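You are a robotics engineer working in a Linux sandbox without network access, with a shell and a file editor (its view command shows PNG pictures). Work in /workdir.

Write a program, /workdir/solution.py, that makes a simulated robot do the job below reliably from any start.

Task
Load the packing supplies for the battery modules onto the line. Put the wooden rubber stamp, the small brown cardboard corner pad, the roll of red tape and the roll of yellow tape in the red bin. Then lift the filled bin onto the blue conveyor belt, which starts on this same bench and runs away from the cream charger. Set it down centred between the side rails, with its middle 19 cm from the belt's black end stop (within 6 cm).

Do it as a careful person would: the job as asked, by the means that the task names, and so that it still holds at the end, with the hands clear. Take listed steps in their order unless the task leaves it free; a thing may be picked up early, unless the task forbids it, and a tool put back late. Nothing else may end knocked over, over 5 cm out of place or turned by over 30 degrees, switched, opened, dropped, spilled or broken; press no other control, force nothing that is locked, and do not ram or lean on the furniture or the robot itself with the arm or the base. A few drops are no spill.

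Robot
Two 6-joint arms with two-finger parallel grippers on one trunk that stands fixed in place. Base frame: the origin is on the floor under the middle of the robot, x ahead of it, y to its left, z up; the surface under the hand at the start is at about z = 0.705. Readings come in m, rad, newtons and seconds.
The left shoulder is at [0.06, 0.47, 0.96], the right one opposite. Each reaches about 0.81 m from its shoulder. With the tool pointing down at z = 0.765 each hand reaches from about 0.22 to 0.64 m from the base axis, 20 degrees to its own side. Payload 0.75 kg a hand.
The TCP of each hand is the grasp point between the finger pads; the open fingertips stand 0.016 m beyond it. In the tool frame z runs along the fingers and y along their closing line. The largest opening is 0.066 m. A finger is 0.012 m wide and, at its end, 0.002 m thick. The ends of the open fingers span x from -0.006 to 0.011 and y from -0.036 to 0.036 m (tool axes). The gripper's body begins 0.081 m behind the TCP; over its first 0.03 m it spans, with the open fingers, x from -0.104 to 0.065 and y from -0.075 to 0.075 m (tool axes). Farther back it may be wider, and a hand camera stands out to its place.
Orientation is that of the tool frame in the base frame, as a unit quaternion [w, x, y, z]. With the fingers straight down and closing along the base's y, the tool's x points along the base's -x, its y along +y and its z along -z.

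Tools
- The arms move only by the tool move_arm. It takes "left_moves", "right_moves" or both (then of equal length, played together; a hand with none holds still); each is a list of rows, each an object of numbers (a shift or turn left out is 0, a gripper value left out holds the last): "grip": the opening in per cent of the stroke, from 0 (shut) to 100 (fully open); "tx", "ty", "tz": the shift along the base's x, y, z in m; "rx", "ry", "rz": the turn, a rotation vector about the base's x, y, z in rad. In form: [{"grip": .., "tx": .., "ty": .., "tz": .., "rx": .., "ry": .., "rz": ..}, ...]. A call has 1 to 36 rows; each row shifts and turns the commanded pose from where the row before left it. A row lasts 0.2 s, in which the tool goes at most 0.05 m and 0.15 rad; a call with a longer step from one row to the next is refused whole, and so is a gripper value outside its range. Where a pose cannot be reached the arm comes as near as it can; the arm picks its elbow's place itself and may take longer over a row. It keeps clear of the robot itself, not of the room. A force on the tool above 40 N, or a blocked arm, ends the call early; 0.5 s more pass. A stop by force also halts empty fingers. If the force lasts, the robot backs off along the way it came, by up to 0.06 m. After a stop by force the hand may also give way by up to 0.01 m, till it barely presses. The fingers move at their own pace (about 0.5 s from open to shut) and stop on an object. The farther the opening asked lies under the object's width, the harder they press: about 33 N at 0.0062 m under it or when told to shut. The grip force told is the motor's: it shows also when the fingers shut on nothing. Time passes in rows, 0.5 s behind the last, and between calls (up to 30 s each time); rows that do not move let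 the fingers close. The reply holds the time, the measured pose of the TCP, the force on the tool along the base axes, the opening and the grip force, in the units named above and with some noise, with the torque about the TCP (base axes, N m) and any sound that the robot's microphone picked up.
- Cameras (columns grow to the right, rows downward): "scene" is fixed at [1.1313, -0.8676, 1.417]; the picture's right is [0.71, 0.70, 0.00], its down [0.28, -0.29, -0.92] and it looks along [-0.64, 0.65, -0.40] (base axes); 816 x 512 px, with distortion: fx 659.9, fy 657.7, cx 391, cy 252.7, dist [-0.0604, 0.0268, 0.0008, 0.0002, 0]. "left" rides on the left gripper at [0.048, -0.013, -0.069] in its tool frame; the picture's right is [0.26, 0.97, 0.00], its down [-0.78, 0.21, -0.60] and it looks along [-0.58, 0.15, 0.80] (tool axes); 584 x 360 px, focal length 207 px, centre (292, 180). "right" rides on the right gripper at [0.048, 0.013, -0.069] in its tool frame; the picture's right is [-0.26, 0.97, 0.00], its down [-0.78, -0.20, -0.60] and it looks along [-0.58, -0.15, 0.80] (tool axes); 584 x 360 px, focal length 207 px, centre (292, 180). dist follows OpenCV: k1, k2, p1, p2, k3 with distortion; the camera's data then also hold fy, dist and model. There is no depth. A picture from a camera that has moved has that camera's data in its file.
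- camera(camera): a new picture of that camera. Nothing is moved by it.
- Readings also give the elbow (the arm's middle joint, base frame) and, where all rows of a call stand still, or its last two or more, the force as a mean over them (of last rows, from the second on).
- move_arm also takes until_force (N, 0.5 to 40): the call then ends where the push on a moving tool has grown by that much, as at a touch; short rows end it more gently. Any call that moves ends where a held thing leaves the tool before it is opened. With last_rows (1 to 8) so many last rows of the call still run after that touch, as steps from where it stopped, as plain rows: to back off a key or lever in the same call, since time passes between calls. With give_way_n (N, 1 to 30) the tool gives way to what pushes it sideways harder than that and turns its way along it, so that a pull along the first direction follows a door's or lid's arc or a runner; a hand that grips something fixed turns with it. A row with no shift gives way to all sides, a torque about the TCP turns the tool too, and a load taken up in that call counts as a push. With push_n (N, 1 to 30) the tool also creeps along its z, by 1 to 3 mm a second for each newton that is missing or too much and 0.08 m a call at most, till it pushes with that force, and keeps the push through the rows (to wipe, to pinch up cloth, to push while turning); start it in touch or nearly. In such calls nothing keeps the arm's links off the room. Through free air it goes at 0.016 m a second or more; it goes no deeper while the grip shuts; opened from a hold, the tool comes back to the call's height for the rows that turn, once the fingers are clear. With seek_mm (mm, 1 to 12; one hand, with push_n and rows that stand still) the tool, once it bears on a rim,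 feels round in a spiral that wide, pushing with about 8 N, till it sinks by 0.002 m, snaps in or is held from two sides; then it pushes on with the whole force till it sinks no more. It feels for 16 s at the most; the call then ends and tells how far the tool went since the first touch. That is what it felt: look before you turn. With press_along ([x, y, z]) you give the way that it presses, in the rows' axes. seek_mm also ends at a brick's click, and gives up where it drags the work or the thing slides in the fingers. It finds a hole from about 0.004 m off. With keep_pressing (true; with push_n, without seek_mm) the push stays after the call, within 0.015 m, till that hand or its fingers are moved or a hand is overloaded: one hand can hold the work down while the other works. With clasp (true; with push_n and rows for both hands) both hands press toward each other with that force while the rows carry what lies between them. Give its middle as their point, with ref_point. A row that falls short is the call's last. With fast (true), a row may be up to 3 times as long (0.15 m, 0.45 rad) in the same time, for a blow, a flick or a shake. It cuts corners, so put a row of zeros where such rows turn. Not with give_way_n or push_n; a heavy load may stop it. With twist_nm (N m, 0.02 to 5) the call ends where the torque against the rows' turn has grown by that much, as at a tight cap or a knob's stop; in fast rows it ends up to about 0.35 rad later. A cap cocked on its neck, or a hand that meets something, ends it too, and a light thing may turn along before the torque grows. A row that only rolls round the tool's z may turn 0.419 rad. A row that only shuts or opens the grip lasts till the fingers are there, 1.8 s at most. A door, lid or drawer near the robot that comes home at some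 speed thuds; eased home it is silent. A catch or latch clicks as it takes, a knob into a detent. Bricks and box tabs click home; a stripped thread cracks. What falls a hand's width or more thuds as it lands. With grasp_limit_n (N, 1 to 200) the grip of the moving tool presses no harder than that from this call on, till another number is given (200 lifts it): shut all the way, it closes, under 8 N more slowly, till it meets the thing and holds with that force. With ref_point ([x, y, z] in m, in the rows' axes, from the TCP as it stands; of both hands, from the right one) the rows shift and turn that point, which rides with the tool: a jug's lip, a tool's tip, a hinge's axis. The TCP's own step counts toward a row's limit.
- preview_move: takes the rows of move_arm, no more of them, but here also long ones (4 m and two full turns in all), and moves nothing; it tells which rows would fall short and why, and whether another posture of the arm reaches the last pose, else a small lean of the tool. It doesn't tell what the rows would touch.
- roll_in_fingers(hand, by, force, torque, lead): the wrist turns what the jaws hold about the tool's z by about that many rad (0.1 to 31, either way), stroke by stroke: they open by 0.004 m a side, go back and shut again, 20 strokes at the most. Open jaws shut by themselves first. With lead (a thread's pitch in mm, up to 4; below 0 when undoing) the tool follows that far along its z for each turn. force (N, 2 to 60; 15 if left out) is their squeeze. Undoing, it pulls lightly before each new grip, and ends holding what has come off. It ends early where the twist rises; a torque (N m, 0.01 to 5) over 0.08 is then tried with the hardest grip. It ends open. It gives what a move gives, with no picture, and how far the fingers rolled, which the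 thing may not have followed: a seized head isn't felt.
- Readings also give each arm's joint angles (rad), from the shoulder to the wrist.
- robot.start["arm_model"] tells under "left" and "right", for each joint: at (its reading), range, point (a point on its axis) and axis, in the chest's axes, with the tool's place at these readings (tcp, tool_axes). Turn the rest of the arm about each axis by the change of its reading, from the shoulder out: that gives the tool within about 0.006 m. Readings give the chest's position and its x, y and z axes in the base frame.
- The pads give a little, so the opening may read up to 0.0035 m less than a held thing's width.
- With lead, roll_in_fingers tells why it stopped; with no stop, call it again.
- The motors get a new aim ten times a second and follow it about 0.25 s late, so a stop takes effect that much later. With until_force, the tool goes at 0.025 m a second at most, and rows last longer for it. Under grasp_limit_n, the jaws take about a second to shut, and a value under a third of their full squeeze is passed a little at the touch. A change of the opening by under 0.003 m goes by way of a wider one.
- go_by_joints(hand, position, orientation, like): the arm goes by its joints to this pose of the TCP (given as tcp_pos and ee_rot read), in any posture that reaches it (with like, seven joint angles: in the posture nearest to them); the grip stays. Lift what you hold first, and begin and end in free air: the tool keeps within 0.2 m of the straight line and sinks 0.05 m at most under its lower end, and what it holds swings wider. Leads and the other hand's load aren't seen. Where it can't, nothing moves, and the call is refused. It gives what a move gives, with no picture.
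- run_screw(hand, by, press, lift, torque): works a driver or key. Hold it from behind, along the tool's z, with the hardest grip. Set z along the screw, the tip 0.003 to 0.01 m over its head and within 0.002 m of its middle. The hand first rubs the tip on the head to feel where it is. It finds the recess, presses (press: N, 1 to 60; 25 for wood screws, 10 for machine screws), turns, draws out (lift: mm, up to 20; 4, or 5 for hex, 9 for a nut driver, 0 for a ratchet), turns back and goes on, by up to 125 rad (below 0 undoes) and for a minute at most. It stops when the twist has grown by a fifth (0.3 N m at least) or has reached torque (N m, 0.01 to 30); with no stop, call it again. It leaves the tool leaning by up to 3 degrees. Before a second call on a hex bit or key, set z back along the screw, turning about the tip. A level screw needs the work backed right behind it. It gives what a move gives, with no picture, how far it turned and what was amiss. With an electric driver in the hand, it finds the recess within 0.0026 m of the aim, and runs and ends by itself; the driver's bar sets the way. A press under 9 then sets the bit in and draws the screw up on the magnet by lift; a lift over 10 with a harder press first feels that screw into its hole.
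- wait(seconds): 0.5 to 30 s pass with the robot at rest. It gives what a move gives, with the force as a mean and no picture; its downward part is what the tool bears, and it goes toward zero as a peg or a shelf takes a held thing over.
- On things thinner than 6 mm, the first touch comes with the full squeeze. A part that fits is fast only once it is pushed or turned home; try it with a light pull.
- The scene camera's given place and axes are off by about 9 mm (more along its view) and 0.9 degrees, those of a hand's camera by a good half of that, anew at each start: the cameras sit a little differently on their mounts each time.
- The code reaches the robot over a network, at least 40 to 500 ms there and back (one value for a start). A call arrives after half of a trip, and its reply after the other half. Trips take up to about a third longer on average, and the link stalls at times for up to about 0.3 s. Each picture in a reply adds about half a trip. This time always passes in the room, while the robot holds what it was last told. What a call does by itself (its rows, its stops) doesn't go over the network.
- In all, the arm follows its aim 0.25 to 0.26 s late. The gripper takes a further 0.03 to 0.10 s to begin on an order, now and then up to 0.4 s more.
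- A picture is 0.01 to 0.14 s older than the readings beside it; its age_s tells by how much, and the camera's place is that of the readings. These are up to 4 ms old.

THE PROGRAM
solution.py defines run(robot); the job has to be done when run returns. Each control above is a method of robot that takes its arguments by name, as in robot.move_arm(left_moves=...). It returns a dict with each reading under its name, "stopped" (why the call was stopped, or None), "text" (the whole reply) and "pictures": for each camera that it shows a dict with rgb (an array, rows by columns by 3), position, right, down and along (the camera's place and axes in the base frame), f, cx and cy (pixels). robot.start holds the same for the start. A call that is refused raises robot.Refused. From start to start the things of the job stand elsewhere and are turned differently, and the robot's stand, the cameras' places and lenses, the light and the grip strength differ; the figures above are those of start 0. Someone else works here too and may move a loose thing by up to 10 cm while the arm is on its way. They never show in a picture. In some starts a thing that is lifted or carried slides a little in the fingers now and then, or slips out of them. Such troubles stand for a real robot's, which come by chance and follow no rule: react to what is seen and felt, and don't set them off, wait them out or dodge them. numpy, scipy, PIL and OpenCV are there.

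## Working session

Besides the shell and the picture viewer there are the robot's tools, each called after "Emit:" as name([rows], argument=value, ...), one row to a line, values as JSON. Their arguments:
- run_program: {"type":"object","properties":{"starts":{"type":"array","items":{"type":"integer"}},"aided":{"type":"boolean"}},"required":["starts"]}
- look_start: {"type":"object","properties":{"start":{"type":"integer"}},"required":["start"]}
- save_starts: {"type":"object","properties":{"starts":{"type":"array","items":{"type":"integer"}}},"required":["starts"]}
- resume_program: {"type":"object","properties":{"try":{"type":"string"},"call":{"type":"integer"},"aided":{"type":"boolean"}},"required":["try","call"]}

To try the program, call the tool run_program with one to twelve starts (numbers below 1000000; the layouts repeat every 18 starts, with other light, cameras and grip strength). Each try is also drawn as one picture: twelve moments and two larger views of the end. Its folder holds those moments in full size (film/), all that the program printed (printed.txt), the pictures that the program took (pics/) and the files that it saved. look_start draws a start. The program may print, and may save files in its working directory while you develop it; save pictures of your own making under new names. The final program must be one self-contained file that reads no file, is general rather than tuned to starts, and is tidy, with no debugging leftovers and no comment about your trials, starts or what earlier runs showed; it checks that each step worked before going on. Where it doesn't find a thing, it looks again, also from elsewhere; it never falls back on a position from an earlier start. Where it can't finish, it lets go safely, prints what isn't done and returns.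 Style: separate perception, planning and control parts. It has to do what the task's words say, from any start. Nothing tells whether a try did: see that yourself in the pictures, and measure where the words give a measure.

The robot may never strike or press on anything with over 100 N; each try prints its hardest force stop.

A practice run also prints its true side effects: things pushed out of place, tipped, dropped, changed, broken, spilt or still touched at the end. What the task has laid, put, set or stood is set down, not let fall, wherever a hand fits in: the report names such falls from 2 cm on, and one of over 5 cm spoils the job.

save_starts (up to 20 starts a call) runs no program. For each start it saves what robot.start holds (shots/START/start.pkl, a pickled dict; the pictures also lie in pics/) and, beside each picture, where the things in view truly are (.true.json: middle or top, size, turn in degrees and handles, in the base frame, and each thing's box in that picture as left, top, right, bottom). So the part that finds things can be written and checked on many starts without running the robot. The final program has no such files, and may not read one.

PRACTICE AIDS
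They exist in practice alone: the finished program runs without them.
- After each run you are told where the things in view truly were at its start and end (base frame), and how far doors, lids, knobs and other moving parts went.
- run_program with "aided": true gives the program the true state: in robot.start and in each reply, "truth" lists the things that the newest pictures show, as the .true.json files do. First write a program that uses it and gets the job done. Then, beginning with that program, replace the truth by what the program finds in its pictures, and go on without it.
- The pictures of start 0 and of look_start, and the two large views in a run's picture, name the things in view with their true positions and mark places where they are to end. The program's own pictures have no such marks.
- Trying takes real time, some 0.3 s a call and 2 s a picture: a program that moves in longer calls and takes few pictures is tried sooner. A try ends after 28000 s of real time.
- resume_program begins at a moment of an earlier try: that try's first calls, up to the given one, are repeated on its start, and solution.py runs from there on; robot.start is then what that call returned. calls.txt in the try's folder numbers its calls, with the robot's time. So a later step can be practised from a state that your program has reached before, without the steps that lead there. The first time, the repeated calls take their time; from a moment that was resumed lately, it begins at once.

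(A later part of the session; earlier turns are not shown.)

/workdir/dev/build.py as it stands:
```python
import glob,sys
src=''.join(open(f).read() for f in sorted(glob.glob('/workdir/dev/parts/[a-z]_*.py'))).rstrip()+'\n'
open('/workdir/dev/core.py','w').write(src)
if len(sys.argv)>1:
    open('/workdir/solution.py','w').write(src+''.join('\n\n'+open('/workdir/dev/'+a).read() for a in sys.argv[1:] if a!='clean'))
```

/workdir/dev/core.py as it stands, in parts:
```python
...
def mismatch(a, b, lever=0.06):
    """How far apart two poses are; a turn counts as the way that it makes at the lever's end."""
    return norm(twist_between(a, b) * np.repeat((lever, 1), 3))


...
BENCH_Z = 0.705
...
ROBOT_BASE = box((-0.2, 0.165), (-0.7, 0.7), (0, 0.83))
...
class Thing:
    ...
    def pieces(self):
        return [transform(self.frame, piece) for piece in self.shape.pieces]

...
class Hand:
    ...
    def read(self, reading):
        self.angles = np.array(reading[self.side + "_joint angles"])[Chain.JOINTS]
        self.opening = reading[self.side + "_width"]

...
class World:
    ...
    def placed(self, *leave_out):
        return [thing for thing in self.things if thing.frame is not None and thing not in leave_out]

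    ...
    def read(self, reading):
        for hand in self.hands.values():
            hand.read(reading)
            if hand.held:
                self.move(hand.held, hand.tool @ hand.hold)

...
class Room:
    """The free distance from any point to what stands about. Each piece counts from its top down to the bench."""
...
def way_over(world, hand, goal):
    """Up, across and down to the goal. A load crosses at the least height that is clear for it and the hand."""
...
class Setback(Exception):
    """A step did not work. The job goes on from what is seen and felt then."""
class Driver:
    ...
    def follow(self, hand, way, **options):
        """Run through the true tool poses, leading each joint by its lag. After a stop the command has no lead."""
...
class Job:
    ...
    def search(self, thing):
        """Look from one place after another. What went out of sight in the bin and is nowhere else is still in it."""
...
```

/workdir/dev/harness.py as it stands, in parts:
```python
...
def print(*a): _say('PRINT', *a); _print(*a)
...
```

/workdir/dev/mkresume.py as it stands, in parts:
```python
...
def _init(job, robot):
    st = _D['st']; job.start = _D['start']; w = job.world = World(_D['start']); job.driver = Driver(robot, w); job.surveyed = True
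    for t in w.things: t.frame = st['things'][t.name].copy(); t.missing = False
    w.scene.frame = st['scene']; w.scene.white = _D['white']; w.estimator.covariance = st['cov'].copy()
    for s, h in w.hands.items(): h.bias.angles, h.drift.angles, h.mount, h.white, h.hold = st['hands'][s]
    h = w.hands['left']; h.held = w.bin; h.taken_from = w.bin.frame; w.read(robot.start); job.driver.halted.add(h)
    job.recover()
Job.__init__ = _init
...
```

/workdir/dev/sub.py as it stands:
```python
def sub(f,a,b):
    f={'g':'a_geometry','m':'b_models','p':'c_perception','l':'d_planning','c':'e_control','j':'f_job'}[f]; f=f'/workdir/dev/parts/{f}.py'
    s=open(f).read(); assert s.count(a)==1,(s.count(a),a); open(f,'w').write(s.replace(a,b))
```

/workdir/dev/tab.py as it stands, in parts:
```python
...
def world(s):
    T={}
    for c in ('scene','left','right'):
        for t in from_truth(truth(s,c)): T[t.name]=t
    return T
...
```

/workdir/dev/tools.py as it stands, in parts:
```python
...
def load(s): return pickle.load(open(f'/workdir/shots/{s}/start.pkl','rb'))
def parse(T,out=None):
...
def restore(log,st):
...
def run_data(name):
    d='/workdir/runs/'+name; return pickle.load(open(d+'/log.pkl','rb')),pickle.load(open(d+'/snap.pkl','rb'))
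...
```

```bash
cd /workdir/runs/014_start16; ls; head -120 trace.txt | cut -c1-210
```

```text
calls.txt
film
film.png
log.pkl
pics
printed.txt
snap.pkl
solution.py
trace.txt
   [1] grip left 0.050 -> 0.0496 0 N
PRINT stray bin False (0.477,0.177,0.854) tilt 20 [([0.477, 0.175, 0.855], 20)]
   [5] look scene rubber stamp: bin(-0,22,28;1) pal(0,4,-1;1) con(-3,3,3;1) cha(10,3,0;0) sta? pad? red? yel?
   [7] travel left (0.391,0.155,1,-43.6,0,0) err (105.4,56.5,-19.3) (-10.5,-2.1,45.1) F (6,-2,6)
   [8] grip left 0.066 -> 0.0656 0 N
   [9] look left rubber stamp: bin(1,23,28;2) con(-3,3,3;1) sta? pad(-1,11,24;-3) red? yel(1,8,16;0)
   [11] travel left (0.36,0.21,1,-40.9,0,0) err (113.4,10.8,-37.7) (-3.1,-1.6,42.0) F (2,0,6)
   [12] grip left 0.066 -> 0.0656 0 N
   [13] look left rubber stamp: bin(1,24,28;2) con(-4,3,3;1) sta? pad(0,11,24;-4) red? yel(1,8,16;0)
   [15] travel left (0.511,0.215,0.999,-29.5,0,0) err (-37.2,6.7,47.4) (-4.9,-4.2,30.6) F (1,-2,6)
   [16] grip left 0.066 -> 0.0656 0 N
   [17] look left rubber stamp: bin(1,23,28;1) con(-4,3,3;1) sta? pad(-1,10,24;-4) red? yel(1,7,16;0)
   [19] travel left (0.339,0.0328,0.997,-57.4,0,0) err (134.5,123.9,18.7) (-9.3,-5.0,58.5) F (3,-2,6)
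   [20] grip left 0.066 -> 0.0656 0 N
   [21] look left rubber stamp: bin(-1,24,28;0) pal(1,4,-1;1) con(-3,3,3;1) sta? pad(-1,10,23;-4) red? yel(-2,7,16;-0)
   [23] travel left (0.423,0.0991,0.992,-45.6,0,0) err (29.7,51.9,49.8) (-11.0,-6.2,46.7) F (2,-1,6)
   [24] grip left 0.066 -> 0.0656 0 N
   [25] look left rubber stamp: bin(-1,24,28;0) pal(1,4,-1;1) con(-3,3,3;1) sta? pad(-0,9,24;-4) red? yel(-1,7,16;-0)
   [27] travel left (0.383,0.416,1,-9.46,0,0) err (37.5,-199.9,-41.3) (-9.3,-9.0,11.1) F (1,-2,5)
   [28] grip left 0.066 -> 0.0656 0 N
   [29] look left rubber stamp: bin(-1,24,28;0) con(-4,3,3;1) sta? red? yel(-1,7,16;-0)
   [31] travel left (0.52,0.42,1,-6.2,0,0) err (-42.2,-168.6,35.1) (-10.7,-11.2,6.3) F (2,-2,7)
   [32] grip left 0.066 -> 0.0656 0 N
   [33] look left rubber stamp: bin(-0,22,28;1) pal(1,4,-1;1) con(-4,3,3;1) sta? pad(-1,10,23;-3) red? yel(1,7,16;-0)
   [35] travel left (0.38,0.44,1.03,7.95e-16,0,0) err (41.9,-135.6,-23.1) (-8.5,-5.4,0.8) F (0,-0,6)
   [36] travel right (0.36,-0.21,1,40.9,0,0) err (0.9,-1.5,3.1) (0.6,0.1,0.1) F (-2,-3,4)
   [37] grip right 0.066 -> 0.0660 0 N
   [38] look right rubber stamp: bin(-1,23,28;1) pal(1,4,-1;1) cha(10,3,0;1) sta? red?
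   [40] travel left (0.38,0.44,1.03,7.95e-16,0,0) err (23.0,-120.3,-33.4) (-8.6,13.7,3.1) F (2,-1,6)
   [41] travel right (0.511,-0.215,0.999,29.5,0,0) err (-0.4,-0.7,0.0) (0.1,-0.2,-0.3) F (-21,-13,-8)
   [42] grip right 0.066 -> 0.0660 0 N
   [43] look right rubber stamp: bin(-0,24,28;1) pal(1,3,-1;1) cha(10,3,0;1) sta? red?
   [45] travel left (0.38,0.44,1.03,7.95e-16,0,0) err (6.8,-104.6,229.0) (-14.6,-2.8,0.8) F (4,-2,9)
   [46] travel right (0.383,-0.416,1,9.46,0,0) err (1.5,-1.1,0.9) (-0.4,0.2,0.3) F (14,3,4)
   [47] grip right 0.066 -> 0.0660 0 N
   [48] look right rubber stamp: cha(10,3,0;1) sta? red?
   [49] travel left (0.38,0.44,1.03,7.95e-16,0,0) err (-3.5,0.2,2.9) (-0.2,0.3,-0.2) F (2,-2,6)
   [50] travel right (0.52,-0.42,1,6.2,0,0) err (-1.1,0.6,-1.3) (0.1,0.1,-0.2) F (-6,0,2)
   [51] grip right 0.066 -> 0.0660 0 N
   [52] look right rubber stamp: pal(1,3,-1;1) cha(9,3,0;1) sta? red?
   [53] travel right (0.23,-0.51,1,-60,0,0) err (1.1,2.0,-0.7) (-0.0,0.0,-0.2) F (10,-1,3)
   [55] travel left (0.391,0.155,1,46.4,0,0) err (33.7,206.3,59.1) (6.2,-16.7,-42.1) F (3,-0,7)
   [56] grip left 0.066 -> 0.0656 0 N
   [57] look left rubber stamp: bin(-0,23,28;1) con(-4,3,3;1) sta? red?
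   [59] travel left (0.36,0.21,1,49.1,0,0) err (67.7,130.2,60.1) (6.2,-24.0,-44.0) F (6,-2,6)
   [60] grip left 0.066 -> 0.0656 0 N
   [61] look left rubber stamp: bin(1,22,28;1) con(-4,2,3;1) sta? pad(-2,12,23;-4) red?
   [63] travel left (0.511,0.215,0.999,60.5,0,0) err (4.1,59.9,94.7) (8.0,-28.1,-48.8) F (1,1,6)
   [64] grip left 0.066 -> 0.0656 0 N
   [65] look left rubber stamp: bin(-1,21,28;1) con(-4,3,3;1) sta? red?
   [67] travel left (0.339,0.0328,0.997,32.6,0,0) err (197.2,128.7,54.2) (-0.5,-32.9,-19.4) F (-0,2,4)
   [68] grip left 0.066 -> 0.0656 0 N
   [69] look left rubber stamp: bin(-1,21,28;0) con(-4,3,3;1) sta? red?
   [71] travel left (0.423,0.0991,0.992,44.4,0,0) err (119.3,28.2,58.9) (-0.6,-34.9,-30.5) F (2,-1,6)
   [72] grip left 0.066 -> 0.0656 0 N
   [73] look left rubber stamp: bin(3,21,28;1) pal(0,3,-1;1) sta? red?
   [75] travel left (0.383,0.416,1,80.5,0,0) err (10.0,-125.5,274.9) (5.4,-17.5,-37.1) F (3,-4,-2)
   [76] grip left 0.066 -> 0.0656 0 N
   [77] look left rubber stamp: bin(1,19,28;1) con(-3,3,3;1) sta? red?
   [79] travel left (0.52,0.42,1,83.8,0,0) err (-3.7,-123.9,35.0) (1.4,-23.2,-37.0) F (1,-2,6)
   [80] grip left 0.066 -> 0.0656 0 N
   [81] look left rubber stamp: bin(0,20,28;1) con(-3,3,3;1) sta? red?
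   [83] travel left (0.38,0.44,1.03,7.95e-16,0,0) err (53.8,-77.0,-7.5) (-8.5,-6.4,31.1) F (2,1,7)
   [84] travel right (0.36,-0.21,1,-49.1,0,0) err (1.6,1.8,1.0) (0.2,0.0,0.2) F (-10,-10,-5)
   [85] grip right 0.066 -> 0.0660 0 N
   [86] look right rubber stamp: pal(-0,3,-1;1) cha(10,3,0;1) sta? red?
   [87] travel left (0.38,0.44,1.03,7.95e-16,0,0) err (1.0,-1.8,0.2) (-0.4,0.2,-0.2) F (14,-3,3)
   [88] travel right (0.511,-0.215,0.999,-60.5,0,0) err (-0.5,-5.3,6.0) (0.2,-0.5,0.0) F (-8,-6,-5)
   [89] grip right 0.066 -> 0.0660 0 N
   [90] look right rubber stamp: pal(-0,3,-1;1) cha(10,3,0;1) sta? red?
   [91] travel right (0.383,-0.416,1,-80.5,0,0) err (0.6,1.9,-9.9) (-0.3,1.2,0.3) F (7,3,6)
   [92] grip right 0.066 -> 0.0660 0 N
   [93] look right rubber stamp: cha(10,3,0;1) sta? red?
   [94] travel right (0.52,-0.42,1,-83.8,0,0) err (1.8,-1.6,5.0) (0.4,-0.8,-0.4) F (-17,-2,-6)
   [95] grip right 0.066 -> 0.0660 0 N
   [96] look right rubber stamp: cha(9,3,0;1) sta? red?
PRINT The rubber stamp cannot be made out in the bin, but it is nowhere else.
   [97] look scene red tape: bin(-0,20,29;1) pal(0,3,-1;1) con(-3,3,3;1) cha(10,3,0;1) red?
   [98] travel right (0.23,-0.51,1,-60,0,0) err (-0.1,1.7,-1.9) (-0.2,0.6,-0.0) F (8,-1,5)
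   [100] travel left (0.411,0.227,1,-34.8,0,0) err (-1.8,183.2,72.0) (-7.0,-16.6,34.0) F (8,-0,6)
   [101] grip left 0.066 -> 0.0656 0 N
   [102] look left red tape: bin(-1,23,28;2) con(-3,2,3;1) red?
   [104] travel left (0.36,0.21,1,-40.9,0,0) err (56.7,168.8,59.9) (-9.9,-20.1,40.6) F (9,-0,6)
   [105] grip left 0.066 -> 0.0656 0 N
   [106] look left red tape: bin(0,23,28;1) con(-3,2,3;1) red?
   [108] travel left (0.511,0.215,0.999,-29.5,0,0) err (-27.8,107.1,122.9) (-11.6,-23.6,27.0) F (2,1,6)
   [109] grip left 0.066 -> 0.0656 0 N
   [110] look left red tape: bin(1,21,28;1) pal(-0,3,-1;1) con(-3,2,3;1) red?
   [112] travel left (0.383,0.416,1,-9.46,0,0) err (22.9,-54.3,9.5) (-4.4,-6.1,7.1) F (-1,-2,6)
   [113] grip left 0.066 -> 0.0656 0 N
   [114] look left red tape: bin(2,22,28;1) con(-4,1,3;1) red?
   [115] travel left (0.52,0.42,1,-6.2,0,0) err (-0.9,-1.2,-0.7) (-0.2,0.7,-0.3) F (-7,-0,2)
   [116] grip left 0.066 -> 0.0656 0 N
   [117] look left red tape: con(-3,1,3;1) red?
   [119] travel left (0.339,0.0328,0.997,-57.4,0,0) err (124.5,198.8,-12.2) (-4.6,-5.5,32.1) F (2,-0,6)
   [120] grip left 0.066 -> 0.0656 0 N
   [121] look left red tape: bin(3,21,28;1) con(-3,1,3;1) pad(1,9,23;-3) red? yel(2,6,16;-0)
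   [123] travel left (0.423,0.0991,0.992,-45.6,0,0) err (25.1,119.8,61.6) (-0.3,-4.0,19.8) F (2,-1,7)
   [124] grip left 0.066 -> 0.0656 0 N
   [125] look left red tape: bin(3,22,28;1) pal(0,3,-1;1) con(-3,1,3;1) sta(1,11,16;-13) pad(1,9,23;-3) red? yel(2,6,17;-0)
   [127] travel left (0.38,0.44,1.03,7.95e-16,0,0) err (55.9,-193.8,-60.0) (-1.3,-8.8,-24.8) F (2,-2,6)
   [128] travel right (0.36,-0.21,1,40.9,0,0) err (-0.2,1.0,3.3) (0.4,-0.2,0.2) F (-10,-10,-4)
   [129] grip right 0.066 -> 0.0660 0 N
   [130] look right red tape: bin(2,22,28;1) pal(0,3,-1;1) cha(10,3,-0;1) red?
   [132] travel left (0.38,0.44,1.03,7.95e-16,0,0) err (64.3,-167.9,-37.3) (-3.8,-12.8,-24.1) F (0,-2,7)
   [133] travel right (0.511,-0.215,0.999,29.5,0,0) err (-0.7,-3.9,6.2) (-0.0,-0.8,-0.4) F (-16,-8,-8)
   [134] grip right 0.066 -> 0.0660 0 N
   [135] look right red tape: bin(2,23,28;1) pal(1,3,-1;1) cha(10,3,0;1) red?
   [137] travel left (0.38,0.44,1.03,7.95e-16,0,0) err (42.8,-152.6,-34.2) (-7.4,2.9,-22.0) F (1,0,6)
   [138] travel right (0.383,-0.416,1,9.46,0,0) err (2.0,3.3,-10.9) (-0.1,1.7,0.4) F (6,1,4)
   [139] grip right 0.066 -> 0.0660 0 N
   [140] look right red tape: cha(9,3,0;1) red?
   [142] travel left (0.38,0.44,1.03,7.95e-16,0,0) err (28.9,-136.0,-60.9) (-12.4,18.9,-20.8) F (2,-1,5)
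   [143] travel right (0.52,-0.42,1,6.2,0,0) err (-1.6,-1.0,3.4) (-0.0,-0.8,-0.3) F (-18,-2,-5)
   [144] grip right 0.066 -> 0.0660 0 N
   [145] look right red tape: pal(1,3,-1;1) cha(9,3,0;1) red?
   [146] travel right (0.23,-0.51,1,-60,0,0) err (1.5,-0.4,-1.0) (0.3,0.4,-0.0) F (8,-1,5)
   [148] travel left (0.411,0.227,1,55.2,0,0) err (26.9,39.7,-5.5) (-7.9,-8.2,-61.8) F (2,0,6)
   [149] grip left 0.066 -> 0.0656 0 N
   [150] look left red tape: bin(1,20,28;1) con(-3,2,3;1) sta(-2,10,16;-14) pad(-1,9,23;-4) red? yel(0,5,17;-0)
```

View /workdir/runs/014_start16/film.png

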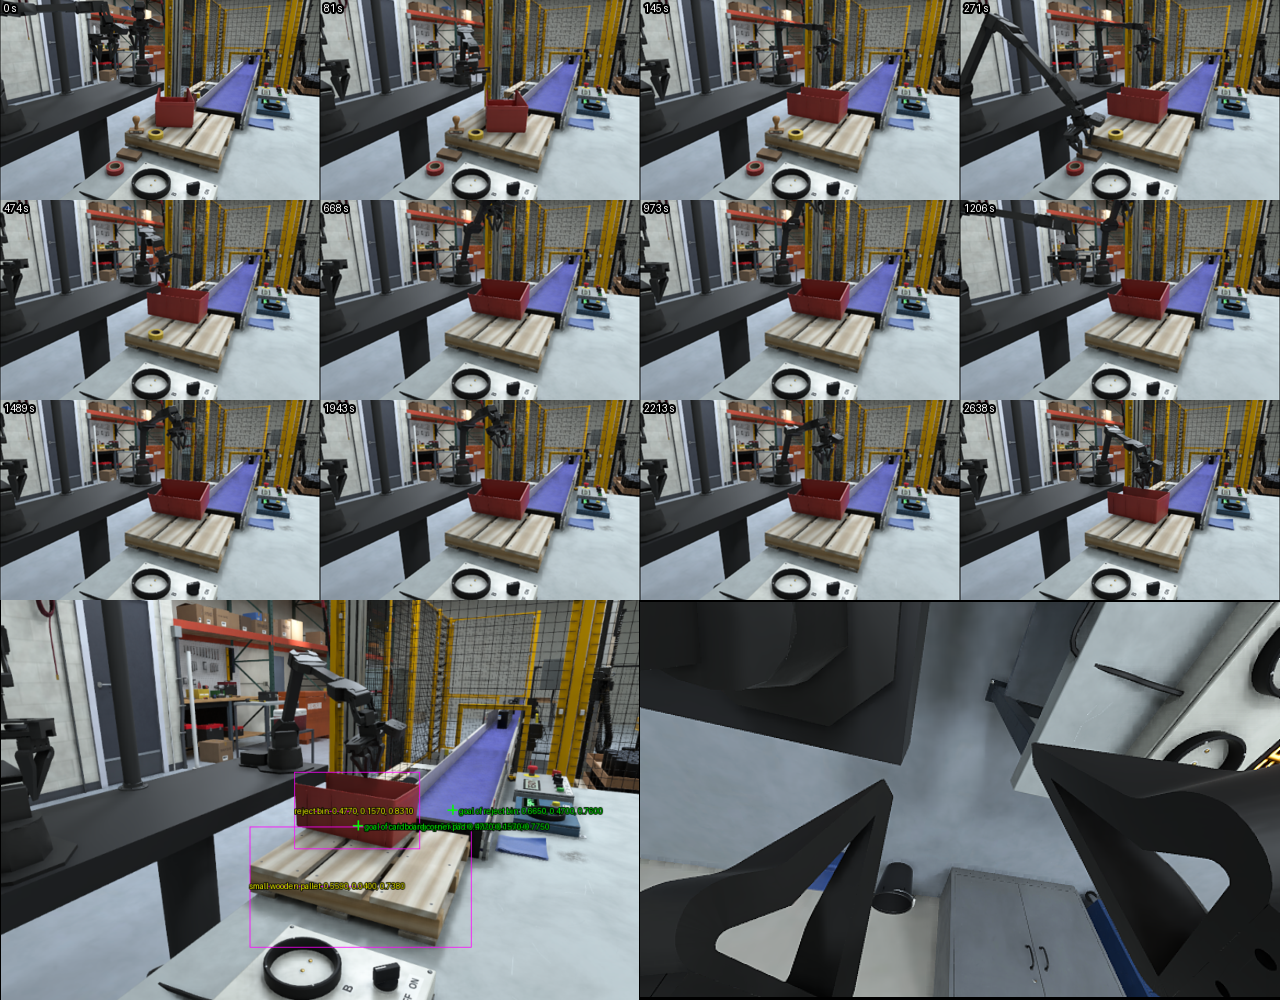

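```bash
cd /workdir/dev; export OMP_NUM_THREADS=1; python - <<'E'
import pickle,numpy as np
np.set_printoptions(suppress=True,precision=3,linewidth=180)
log=pickle.load(open('../runs/014_start16/log.pkl','rb'))
for i in (0,1,2,6,7,10,11):
    n,k,r=log[i]
    rows=k.get('left_moves',[])
    print(i,n,len(rows),np.array([[x.get(c,0) for c in ('rx','ry','rz','tx','ty','tz')] for x in rows]).sum(0) if rows else '',r['left_tcp_pos'],r['left_joint angles'])
    print('   ',[l for l in r['text'].split('\n') if not l.startswith(('left_','right_','chest','time'))][:5])
E
tail -32 ../runs/014_start16/trace.txt | cut -c1-200
```

```text
0 start 0  [0.4774, 0.2372, 0.9735] [0.469, 0.377, 0.0, 1.346, 0.096, 1.344, 0.461]
    ["left joints allow a turn about the tool's z of: [3.491, -2.618]", 'stopped in row 11 (left hand): the held thing left the tool; the commanded pose is now the measured one']
1 move_arm 1 [0 0 0 0 0 0] [0.4769, 0.2371, 0.9737] [0.471, 0.377, 0.0, 1.346, 0.096, 1.347, 0.461]
    ["left joints allow a turn about the tool's z of: [3.491, -2.618]"]
2 move_arm 9 [-0.005 -0.014  0.012  0.001 -0.001  0.096] [0.4778, 0.2359, 1.0734] [0.471, 0.365, 0.0, 1.03, 0.094, 1.644, 0.492]
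    ["left joints allow a turn about the tool's z of: [3.491, -2.443]"]
6 move_arm 36 [ 0.181 -0.017 -0.751 -0.156 -0.024  0.166] [0.4318, 0.2677, 1.2283] [0.463, 0.424, 0.0, 0.346, 0.091, 2.187, 0.55]
    ['left hand out of reach, approached as far as the arm can: row 17 (row 17: joint 5 at its end (1 is at the shoulder); short by 0.029 m and 0.035 rad)', "left joints allow a turn about the tool's z of: [3.491, -2.443]"]
7 move_arm 23 [ 0.026 -0.002 -0.029  0.066 -0.063 -0.244] [0.4932, 0.2045, 0.9806] [0.531, 0.419, 0.0, 1.26, 0.051, 1.293, 0.518]
    ["left joints allow a turn about the tool's z of: [3.491, -2.443]"]
10 move_arm 36 [ 0.016 -0.156 -0.691 -0.16   0.023  0.3  ] [0.446, 0.2354, 1.2387] [0.529, 0.445, 0.0, 0.293, 0.044, 2.063, 0.576]
    ['left hand out of reach, approached as far as the arm can: row 21 (row 21: the arm is stretched; short by 0.007 m and 0.07 rad)', "left joints allow a turn about the tool's z of: [3.491, -2.443]"]
11 move_arm 19 [ 0.197  0.2   -0.025  0.025 -0.021 -0.281] [0.4721, 0.2154, 0.9612] [0.564, 0.415, 0.0, 1.323, -0.024, 1.339, 0.564]
    ["left joints allow a turn about the tool's z of: [3.491, -2.443]"]
  plan_bin_grip 1s ('left', '10.4')
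   [596] travel left (0.477,0.232,1.03,1.22,14.6,0.0263) err (22.0,9.5,-28.3) (5.1,6.7,-13.0) F (-13,9,-3)
   [597] grip left 0.050 -> 0.0496 0 N
   [598] look left red bin: bin(1,23,29;1) con(-3,4,3;1) pad(5,1,19;-3) yel(1,8,19;-0)
  plan_bin_grip 1s ('left', '10.5')
   [600] travel left (0.477,0.233,1.03,1.22,14.6,0.022) err (27.7,7.4,-28.1) (4.1,2.9,-12.7) F (-7,4,1)
   [601] grip left 0.050 -> 0.0496 0 N
   [602] look left red bin: bin(1,23,29;1) con(-3,4,3;1) pad(5,1,19;-3) yel(1,8,19;-0)
PRINT Setback: the red bin does not stay in one place.
  plan_bin_grip 1s ('left', '10.5')
   [604] travel left (0.477,0.233,1.03,1.3,14.6,0.0161) err (17.8,11.0,-30.2) (5.9,9.0,-12.6) F (-2,-1,4)
   [605] grip left 0.050 -> 0.0496 0 N
   [606] look left red bin: bin(1,23,29;1) con(-3,4,3;1) yel(1,8,19;-0)
  plan_bin_grip 1s ('left', '10.5')
   [608] travel left (0.477,0.232,1.03,1.21,14.6,0.0118) err (31.7,5.9,-23.6) (2.5,-1.8,-12.4) F (-4,2,1)
   [609] grip left 0.050 -> 0.0496 0 N
   [610] look left red bin: bin(1,23,29;1) con(-3,4,3;1) pad(5,1,19;-3) yel(1,8,19;-0)
  plan_bin_grip 1s ('left', '10.5')
   [612] travel left (0.477,0.233,1.03,1.36,14.6,0.00952) err (17.4,11.2,-19.7) (5.2,7.0,-12.0) F (-13,9,-4)
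   [613] grip left 0.050 -> 0.0496 0 N
   [614] look left red bin: bin(1,23,29;1) con(-3,4,3;1) pad(5,1,19;-3) yel(1,8,19;-0)
  plan_bin_grip 2s ('left', '10.5')
   [616] travel left (0.477,0.233,1.03,1.17,14.6,0.00105) err (23.2,10.0,-29.9) (4.5,5.2,-11.4) F (-22,15,-9)
   [617] grip left 0.050 -> 0.0496 0 N
   [618] look left red bin: bin(1,23,29;1) con(-3,4,3;1) pad(6,1,19;-3) yel(1,8,19;-0)
  plan_bin_grip 1s ('left', '10.5')
   [620] travel left (0.478,0.232,1.03,1.24,14.6,-0.00602) err (21.1,9.9,-21.0) (3.7,3.2,-11.3) F (-16,12,-6)
   [621] grip left 0.050 -> 0.0496 0 N
   [622] look left red bin: bin(1,23,29;1) con(-3,4,3;1) pad(5,1,19;-3) yel(1,8,18;-0)
PRINT Setback: the red bin does not stay in one place.
   [624] travel left (0.38,0.44,1.03,7.95e-16,0,0) err (99.1,-178.3,-116.4) (11.7,-4.8,-7.9) F (3,-2,5)
PRINT Not finished, as too many steps did not work: the filled bin is not in its place on the conveyor.
```

```bash
cd /workdir/dev; export OMP_NUM_THREADS=1; python - <<'E'
from tools import *
import glob
log,S=run_data('014_start16')
l0=pickle.load(open('../runs/011_start16/log.pkl','rb'))
w=restore(l0,S[5]); r=Room(w)
print('top of bin',np.vstack(w.bin.pieces())[:,2].max(),'least free distance in the top layer',r.field[:,:,-1].min())
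for f in sorted(glob.glob('../runs/01[0-3]*/log.pkl')):
    L=pickle.load(open(f,'rb'))
    o=[(i,l[:170]) for i,(n,k,r) in enumerate(L) for l in r['text'].split('\n') if 'out of reach' in l or 'short' in l]
    print(f,len(L),len(o),o[:3])
E
```

```text
top of bin 0.9394622861784799 least free distance in the top layer 0.01753
../runs/010_start15/log.pkl 258 1 [(217, "left hand out of reach, approached as far as the arm can: row 1 (row 1: the arm can't take that pose from this posture; short by 0.0 m and 0.052 rad)")]
../runs/010_start2/log.pkl 245 0 []
../runs/010_start9/log.pkl 235 0 []
../runs/011_start10/log.pkl 232 0 []
../runs/011_start12/log.pkl 243 0 []
../runs/011_start13/log.pkl 239 1 [(129, "right hand out of reach, approached as far as the arm can: row 1 (row 1: the arm can't take that pose from this posture; short by 0.0 m and 0.052 rad)")]
../runs/011_start14/log.pkl 238 0 []
../runs/011_start16/log.pkl 359 0 []
../runs/011_start17/log.pkl 252 0 []
../runs/011_start4/log.pkl 233 0 []
../runs/011_start6/log.pkl 217 0 []
../runs/011_start7/log.pkl 261 0 []
../runs/012_start16/log.pkl 301 0 []
../runs/013_start18/log.pkl 355 0 []
../runs/013_start19/log.pkl 280 0 []
../runs/013_start21/log.pkl 281 0 []
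../runs/013_start22/log.pkl 369 0 []
../runs/013_start23/log.pkl 302 0 []
../runs/013_start24/log.pkl 252 0 []
```

```bash
cd /workdir/dev; export OMP_NUM_THREADS=1; python - <<'E'
import pickle,numpy as np
np.set_printoptions(suppress=True,precision=4,linewidth=180)
for f,c,s in(('010_start15',217,'left'),('011_start13',129,'right')):
    log=pickle.load(open(f'../runs/{f}/log.pkl','rb'))
    for i in range(c-3,c+3):
        n,k,r=log[i]; rows=k.get(s+'_moves',[])
        print(i,n,len(rows),np.array([[x.get(c,0) for c in ('rx','ry','rz','tx','ty','tz')] for x in rows]).sum(0) if rows else '',rows[0].get('grip') if rows else '',r.get(s+'_tcp_pos'),r.get(s+'_joint angles'),r.get(s+'_ft_force'),r.get(s+'_moment'))
print(log[0][2]['arm_model']['left']['range'])
E
grep -n -A3 -B3 "\[21[6-9]\]" ../runs/010_start15/trace.txt | cut -c1-170 | head -14;  grep -n -A1 -B1 "\[1\(28\|29\|30\|31\)\]" ../runs/011_start13/trace.txt | cut -c1-170
```

```text
214 move_arm 1 [ 0.0012 -0.0195 -0.004   0.0056 -0.0007  0.0014] None [0.5382, 0.1058, 0.8178] [0.485, 0.906, 0.0, 1.051, 0.616, 1.037, -1.995] [-20.6, 12.7, 7.9] [0.03, 0.31, -0.06]
215 move_arm 1 [ 0.0151  0.0214 -0.0013 -0.006   0.0043 -0.0097] None [0.537, 0.1063, 0.8159] [0.485, 0.908, 0.0, 1.052, 0.618, 1.037, -1.998] [12.7, -5.9, 10.9] [0.28, 0.54, -0.14]
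216 move_arm 3 [ 0.0022  0.0043  0.0023 -0.0008  0.001  -0.0184] None [0.5373, 0.1059, 0.8042] [0.483, 0.925, 0.0, 1.061, 0.634, 1.011, -2.016] [7.6, -2.7, 16.7] [0.36, 0.71, -0.24]
217 move_arm 1 [0 0 0 0 0 0] 54.54545454545454 [0.5372, 0.1062, 0.8035] [0.483, 0.925, 0.0, 1.065, 0.637, 1.007, -2.016] [-6.5, 2.8, -0.5] [-0.18, -0.29, 0.23]
218 move_arm 10 [-0.0241 -0.0459  0.0027  0.0045 -0.0022  0.1216] None [0.5316, 0.1091, 0.877] [0.482, 0.778, 0.0, 1.093, 0.609, 1.091, -1.953] [-3.9, 1.9, -8.4] [-0.15, -0.27, 0.22]
219 camera 0   None None None None
126 move_arm 5 [-0.0142 -0.0117 -0.0045  0.0033 -0.008  -0.0452] None [0.3873, 0.0147, 0.8005] [0.948, 0.888, 0.0, 1.044, 0.099, 1.042, -0.642] [3.3, 3.2, 4.7] [-0.29, 0.36, 0.07]
127 move_arm 2 [ 0.0206 -0.0058  0.0006 -0.0002  0.009  -0.0094] None [0.3883, 0.0194, 0.7917] [0.949, 0.909, 0.0, 1.038, 0.106, 1.011, -0.642] [-11.3, -17.1, 7.1] [-0.55, 0.2, 0.02]
128 move_arm 1 [-0.0406  0.0192  0.0044 -0.0056 -0.0096 -0.0132] None [0.388, 0.0197, 0.7915] [0.951, 0.909, 0.0, 1.038, 0.103, 1.011, -0.644] [14.0, 18.2, 13.5] [-0.5, 0.38, -0.02]
129 move_arm 1 [0 0 0 0 0 0] 54.54545454545454 [0.3883, 0.0194, 0.7918] [0.951, 0.908, 0.0, 1.04, 0.101, 1.009, -0.644] [-5.1, -6.5, -0.4] [0.19, -0.04, -0.06]
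130 move_arm 10 [ 0.051  -0.0336 -0.0131  0.0045  0.006   0.1214] None [0.384, 0.0162, 0.8697] [0.953, 0.761, 0.0, 1.051, 0.096, 1.115, -0.62] [0.5, -0.3, -8.8] [0.39, -0.16, -0.01]
131 camera 0   None None None None
[[-3.05433, 3.05433], [-1.81514, 1.22173], [0.0, 0.0], [0.03491, 3.10669], [-3.05433, 3.05433], [-1.8326, 2.19911], [-3.05433, 3.05433]]
247-   [212] look left : bin(-2,-3,-0;-1) pal(1,-9,-2;-0) cha(-3,-11,-0;-0) sta(-1,-2,-1;1)
248-  place yellow tape left cost 7.5 gap 13 (0.520,0.113,0.774)
249-   [215] approach left (0.537,0.104,0.814,-122,15.5,-29.5) err (0.6,-1.7,2.0) (-0.4,-0.1,-0.0) F (13,-6,11)
250:   [216] approach left (0.537,0.104,0.797,-122,15.5,-29.5) err (1.5,-1.5,7.8) (-0.7,-0.2,0.4) F (8,-3,17)
251:   [216] descend left (0.537,0.104,0.797,-122,15.5,-29.5) err (1.5,-1.5,7.8) (-0.7,-0.2,0.4) F (8,-3,17)
252:   [217] grip left 0.036 -> 0.0357 0 N
253:   [219] look left yellow tape: bin(-3,-3,-0;-1) sta(-6,-8,-1;-1) yel(0,-4,0;-0)
254-  plan_bin_grip 2s ('left', '7.5')
255-   [220] travel left (0.534,0.227,0.981,-1.16,-4.45,0.0088) err (2.3,1.9,1.7) (0.4,0.1,0.2) F (-4,1,-9)
256-   [221] grip left 0.050 -> 0.0496 0 N
145-   [127] approach right (0.387,0.00809,0.786,90.4,0.472,-9.61) err (1.8,2.8,6.4) (0.8,-0.4,-0.1) F (-11,-17,7)
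146:   [128] descend right (0.387,0.00809,0.786,90.4,0.472,-9.61) err (1.3,3.1,6.3) (0.7,-0.5,0.2) F (14,18,14)
147:   [129] grip right 0.036 -> 0.0357 0 N
148:   [131] look right red tape: bin(-2,1,-1;-1) pal(3,-2,-3;-0) red(-2,-2,-1;-0) yel(-1,-4,-1;0)
149-  pick red tape left cost 1.4 gap 14 (-18,16,21)
```

```bash
cd /workdir/dev; export OMP_NUM_THREADS=1
python - <<'E'
from sub import sub
sub('l','''    LOW, HIGH, CELL, CAP = np.array([0.1, -0.72, BENCH_Z]), np.array([0.95, 0.82, 0.96]), 0.003, 0.04

    def __init__(self, world, *leave_out):
        axes = [np.arange(low, high, self.CELL) for low, high in zip(self.LOW, self.HIGH)]
''','''    LOW, FAR, CELL, CAP = np.array([0.1, -0.72, BENCH_Z]), (0.95, 0.82), 0.003, 0.04

    def __init__(self, world, *leave_out):
        pieces = [ROBOT_BASE] + [piece for thing in world.placed(*leave_out) for piece in thing.pieces()]
        ceiling = np.vstack(pieces)[:, 2].max() + self.CAP + self.CELL
        axes = [np.arange(low, high, self.CELL) for low, high in zip(self.LOW, (*self.FAR, ceiling))]
''')
sub('l','''        for piece in [ROBOT_BASE] + [piece for thing in world.placed(*leave_out) for piece in thing.pieces()]:
''','''        for piece in pieces:
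''')
sub('l','''    for height in (min if hand.held else max)(start[2], end[2]) + np.arange(0, 0.35, 0.01):
''','''    lowest = (min if hand.held else max)(start[2], end[2])
    for height in np.arange(min(lowest, HIGHEST_CROSSING), HIGHEST_CROSSING + 0.01, 0.01):
''')
sub('l','''TRAVEL_GAP = 0.025
''','''TRAVEL_GAP, HIGHEST_CROSSING = 0.025, 1.1
''')
sub('c','''        self.follow(hand, way_over(self.world, hand, goal))
''','''        way = way_over(self.world, hand, goal)
        self.follow(hand, way)
        if mismatch(hand.tool, way[-1]) > 0.04:
            raise Setback(f"the {hand.side} hand did not get where it was sent")
''')
E
python build.py; python - <<'E'
import re,glob,numpy as np
E=[]
for f in glob.glob('/workdir/runs/01[0-3]*/trace.txt'):
    for l in open(f):
        if ' travel ' in l:
            m=re.search(r'err \((.*?)\) \((.*?)\)',l); e=np.array(eval(m.group(1))); r=np.array(eval(m.group(2)))
            E.append((np.sqrt((e**2).sum()+((r*np.pi/180*60)**2).sum()),f[14:26],l.strip()[:110]))
E.sort(reverse=True); print(len(E)); [print('%.0f'%e[0],*e[1:]) for e in E[:8]]
E
```

```text
849
13 013_start22/ [294] travel left (0.339,0.0328,0.997,-57.4,0,0) err (0.4,0.8,-12.6) (0.8,1.1,0.1) F (-10,16,-5)
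12 012_start16/ [5] travel left (0.38,0.44,1.03,7.95e-16,0,0) err (0.2,-1.4,-12.2) (-0.7,0.6,0.4) F (9,-1,5)
12 013_start18/ [117] travel right (0.36,-0.21,1,40.9,0,0) err (2.1,1.9,-11.8) (-0.7,1.2,-0.3) F (7,4,3)
12 013_start22/ [300] travel left (0.423,0.0991,0.992,-45.6,0,0) err (-1.5,0.5,11.8) (-1.1,-0.9,0.1) F (3,-3,3)
11 013_start21/ [136] travel right (0.23,-0.51,1,-60,0,0) err (3.8,0.5,-10.4) (1.1,0.9,0.2) F (6,0,7)
11 013_start19/ [183] travel right (0.383,-0.416,1,9.48,0,0) err (2.7,3.5,-9.9) (-0.1,1.3,0.3) F (10,3,5)
11 010_start9/t [179] travel left (0.37,-0.015,0.883,-61.7,8.05,-9.99) err (-3.5,0.2,-10.2) (1.3,0.2,0.3) F (2,-4,5)
11 013_start22/ [339] travel left (0.423,0.0991,0.992,44.4,0,0) err (-1.2,2.0,10.5) (-0.5,-0.8,0.3) F (2,-2,1)
```

```bash
cd /workdir/dev; export OMP_NUM_THREADS=1; sed -i 's/^    job.recover()$/    job.recover()\n    for t in w.supplies: t.missing = False/' resume.py; tail -5 resume.py; python build.py harness.py resume.py
```

```text
    for s, h in w.hands.items(): h.bias.angles, h.drift.angles, h.mount, h.white, h.hold = st['hands'][s]
    h = w.hands['left']; h.held = w.bin; h.taken_from = w.bin.frame; w.read(robot.start); job.driver.halted.add(h)
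    job.recover()
    for t in w.supplies: t.missing = False
Job.__init__ = _init
```

Emit:
resume_program(try="011_start16", call=250, aided=true)

```text
start 16: the program ran to its end; ended at 699 s after 40 calls; force stops 0; side effects: none; picture: runs/015_start16/film.png
truly, at the start (base frame, m): rubber stamp middle [0.41, -0.136, 0.81], turned 26.0 degrees; reject bin top [0.473, 0.11, 0.775], turned -156.0 degrees; insulating tape middle [0.499, -0.13, 0.78], turned 90.0 degrees; insulating tape middle [0.437, -0.315, 0.714], turned 72.0 degrees; cardboard corner pad middle [0.428, -0.218, 0.714], turned -173.0 degrees; reject bin middle [0.473, 0.11, 0.831], turned -156.0 degrees; conveyor loading spot top [0.665, 0.47, 0.76], turned 90.0 degrees
truly, at the end (base frame, m): rubber stamp middle [0.732, 0.367, 0.803], turned 90.0 degrees; insulating tape middle [0.716, 0.457, 0.773], turned 154.0 degrees; insulating tape middle [0.687, 0.392, 0.773], turned -15.0 degrees; cardboard corner pad middle [0.696, 0.519, 0.773], turned 29.0 degrees; reject bin middle [0.668, 0.46, 0.82], turned 0.0 degrees
calls 41 real 297 s cpu 16
```

```bash
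cd /workdir/runs/015_start16; cut -c1-190 trace.txt
```

```text
   [1] grip left 0.050 -> 0.0496 0 N
PRINT stray bin False (0.477,0.177,0.854) tilt 20 [([0.477, 0.175, 0.855], 20)]
  plan_bin_grip 1s ('left', '10.5')
   [5] travel left (0.476,0.232,1.03,0.832,14.6,0.0338) err (0.6,-1.5,-3.4) (-0.1,0.5,0.0) F (3,-2,6)
   [6] grip left 0.050 -> 0.0496 0 N
   [7] look left red bin: bin(-0,23,28;1) con(-4,3,3;1) pad(4,1,23;-3) yel(1,8,16;0)
  plan_bin_grip 1s ('left', '10.1')
   [8] approach left (0.476,0.233,0.972,0.974,14.5,-0.000919) err (0.2,0.8,1.5) (0.1,0.1,0.3) F (20,-15,4)
   [9] look left red bin: bin(-0,24,28;1) con(-4,3,3;1) pad(5,2,24;-4) yel(1,9,16;0)
   [11] approach left (0.476,0.227,0.958,0.758,14.3,-0.142) err (-0.3,-0.2,-0.2) (0.1,-0.1,-0.5) F (-17,13,-5)
   [12] approach left (0.476,0.246,0.904,0.758,14.3,-0.142) err (1.7,0.8,-1.6) (0.3,0.2,0.2) F (2,-3,6)
   [13] descend left (0.476,0.246,0.904,0.758,14.3,-0.142) err (0.0,0.3,-3.1) (-0.3,0.0,0.1) F (19,-13,-2)
   [14] grip left 0.000 -> 0.0031 26 N
   [16] look scene red bin: bin(-3,34,33;0) pal(0,4,-1;1) con(-4,3,3;1) cha(10,3,0;1)
      bin in hand tilt (0.9,-22.6) z 0.804 grip (-80,1,85)
   [17] approach left (0.473,0.287,0.925,0.0142,-8.42,0.382) err (0.7,4.3,-0.2) (0.3,0.0,0.3) F (20,-8,-6)
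   [19] look scene red bin: bin(-2,8,1;1) pal(0,4,-1;1) con(-4,3,3;1) cha(10,3,0;1)
      bin in hand tilt (-0.3,-0.1) z 0.848 grip (-80,2,83)
   [21] look scene red bin: bin(-2,9,1;2) pal(0,4,-1;1) con(-4,3,3;1) cha(10,3,0;1)
      bin in hand tilt (-0.0,-0.1) z 0.839 grip (-80,-1,83)
   [23] look scene red bin: bin(-2,10,2;1) pal(1,4,-1;1) con(-3,2,3;1) cha(10,3,0;0)
      bin in hand tilt (0.8,-0.8) z 0.830 grip (-80,-4,83)
   [25] look scene red bin: bin(-2,10,1;1) pal(1,4,-1;1) con(-4,2,3;1) cha(10,3,0;0)
      bin in hand tilt (-0.7,-0.2) z 0.841 grip (-80,-6,85)
   [27] look scene red bin: bin(-4,12,-1;0) pal(1,4,-1;1) con(-4,2,3;1) cha(10,3,0;0)
      bin in hand tilt (-0.5,0.1) z 0.847 grip (-79,-8,85)
   [28] look left : 
   [30] approach left (0.582,0.464,0.867,91.1,-8.13,0.244) err (-0.5,0.1,-0.7) (0.1,0.3,-0.1) F (-21,2,-4)
   [31] look scene red bin: bin(-4,13,-0;0) pal(1,4,-1;1) con(-3,2,3;1) cha(10,3,0;0)
      bin in hand tilt (0.6,-0.6) z 0.780 grip (-79,-9,86)
   [32] approach left (0.582,0.462,0.864,91.6,-8.5,0.763) err (-1.1,-1.2,-2.1) (-0.1,0.4,0.0) F (22,-1,-8)
   [33] approach left (0.582,0.462,0.847,91.6,-8.5,0.763) err (0.3,0.6,1.7) (-0.2,-0.3,-0.5) F (2,-1,1)
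   [33] descend left (0.582,0.462,0.847,91.6,-8.5,0.763) err (0.3,0.6,1.7) (-0.2,-0.3,-0.5) F (2,-1,1)
   [34] grip left 0.050 -> 0.0504 0 N
   [36] look scene red bin: bin(-1,-2,2;1) pal(1,4,-1;1) con(-4,3,3;1) cha(10,3,0;1)
   [37] look left red bin: bin(-0,-0,2;1) pad(2,4,10;0) yel(-1,0,4;-0)
   [38] travel left (0.38,0.44,1.03,7.95e-16,0,0) err (-0.8,-0.4,-0.2) (-0.0,0.2,-0.3) F (14,-1,4)
   [39] look left red bin: bin(-1,-2,1;1) con(-4,3,3;1) sta(-4,2,5;-5) yel(-3,0,4;-0)
   [40] look scene red bin: bin(-0,-3,1;1) pal(1,4,-1;1) con(-4,3,3;1) cha(10,3,0;1) sta(-2,1,4;-4)
```

```bash
cd /workdir/dev; export OMP_NUM_THREADS=1; python build.py; python -m pyflakes core.py 2>&1 | head; awk '{l=length($0); if(l>120)a++; if(l>130)b++; if(l>140)c++} END{print NR,a,b,c}' core.py; awk 'length($0)>130{print FILENAME":"FNR": "$0}' parts/*.py; python - <<'E'
import ast,re,collections
s=open('/workdir/dev/core.py').read(); t=ast.parse(s)
names=set()
for n in ast.walk(t):
    if isinstance(n,(ast.FunctionDef,ast.ClassDef)): names.add(n.name)
    if isinstance(n,ast.Name) and isinstance(n.ctx,ast.Store): names.add(n.id)
    if isinstance(n,ast.Attribute) and isinstance(n.ctx,ast.Store): names.add(n.attr)
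    if isinstance(n,ast.alias): names.add(n.asname or n.name)
    if isinstance(n,ast.arg): names.add(n.arg)
print([n for n in names if len(re.findall(r'\b'+re.escape(n)+r'\b',s))<2])
E
```

```text
python3.13: No module named pyflakes
1716 66 21 2
parts/b_models.py:18: Handle.__doc__ = """How a thing is gripped: the opening to come with, the range of widths that tell a hold, points and tool yaws in the
parts/b_models.py:229:         for axis, point, link in zip(self.axes, self.points, turned_about(self.points, self.axes * (angles - self.rest)[:, None])):
parts/c_perception.py:59:         self.matrix = np.array([[picture["f"], 0, picture["cx"]], [0, picture.get("fy", picture["f"]), picture["cy"]], [0, 0, 1.0]])
parts/c_perception.py:185:             moves = pose(cell * ways[:, 3:]) @ turned_about(origin(frame) + shape.height / 2 * Z, cell / shape.radius * ways[:, :3])
parts/c_perception.py:339:         return [Thing("gripper", gripper_shape(self.sign, round(self.opening, 3)), frame=self.tool), Thing("arm", links, frame=np.eye(4))]
parts/c_perception.py:452:                 self.estimator.fit(view, [t for t in self.things if t is thing or t in landmarks], self._screens(), (9, 6), commit=False)
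parts/c_perception.py:478:         views = [self._orient(picture, camera, [thing for thing in self.placed() if not thing.loose]) for picture, camera in shots]
parts/c_perception.py:554:         """The best place for the thing in the whole picture, if any is good enough. To move a known supply takes a clear sighting."""
parts/d_planning.py:13: # How far ahead of the robot the bin is best filled, and where each supply goes best in it: along the base's x and y from its middle.
parts/d_planning.py:15: PACKING = {"rubber stamp": (-0.105, -0.045), "corner pad": (0.055, 0.0), "red tape": (-0.075, 0.04), "yellow tape": (-0.02, -0.03)}
parts/d_planning.py:130:         range(len(handle.points)), handle.yaws, steps(handle.max_lean, 8 * DEG), steps(40 * DEG, 10 * DEG), steps(handle.slack, 0.003)).T
parts/d_planning.py:133:     grips = tool_pose(np.c_[points + lift, yaw, lean, tilt]) @ pose(np.outer(shift, Y) - (PAD_MIDDLE_X, 0, FINGER_REACH - handle.depth))
parts/d_planning.py:153:     places = combinations(np.add.outer(np.mean(PALLET_BOARDS, axis=1), steps(0.03, 0.015)).ravel(), steps(0.16, 0.02), [PALLET_HEIGHT])
parts/d_planning.py:177:         self.grip_costs = {hand: awkwardness + (costs + self.rest_costs[..., None]).min((0, 1)) for hand, costs in setting.items()}
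parts/d_planning.py:211:         usable = ((gaps >= np.minimum(gaps[:, :1], 0.003)) & (abs(world.floor_at(origin(ways)[..., :2], item) - item.frame[2, 3]) < 0.008)).all(1)
parts/d_planning.py:212:         usable &= (norm(shifts, axis=1) > 0.015) & (ways[:, -1, 0, 3] - item.shape.radius > world.charger.frame[0, 3] + BENCH_EDGE_X)
parts/d_planning.py:227:         costs = self._setting_costs(hand, Room(self.world, self.item), grip[None])[..., 0] + self.rest_costs + detour(hand, rests @ grip)
parts/d_planning.py:235:     legs = [np.linspace(a, b, 2 + int(max(norm(b[:3] - a[:3]), norm(b[3:] - a[3:]) / 4) / pace))[1:] for a, b in zip(stations, stations[1:])]
parts/d_planning.py:297:     return tool_pose(np.c_[position, flip * np.pi / 2, side * flip * BIN_SAG, tilt]), (tilt / (18 * DEG)) ** 2 + (offset / 0.02) ** 2
parts/d_planning.py:305:     aside_x, aside_y, turned, lift = combinations(steps(0.12, 0.03), steps(0.16, 0.04), (0, 0.5, 0.8, 1), (0.025, 0.04, 0.07, 0.11)).T
parts/d_planning.py:332:         costs = awkwardness + handling(hand, room, world.bin.frame, grips, BIN.handle.opening) + detour(hand, world.bin.frame @ grips)
[]
```

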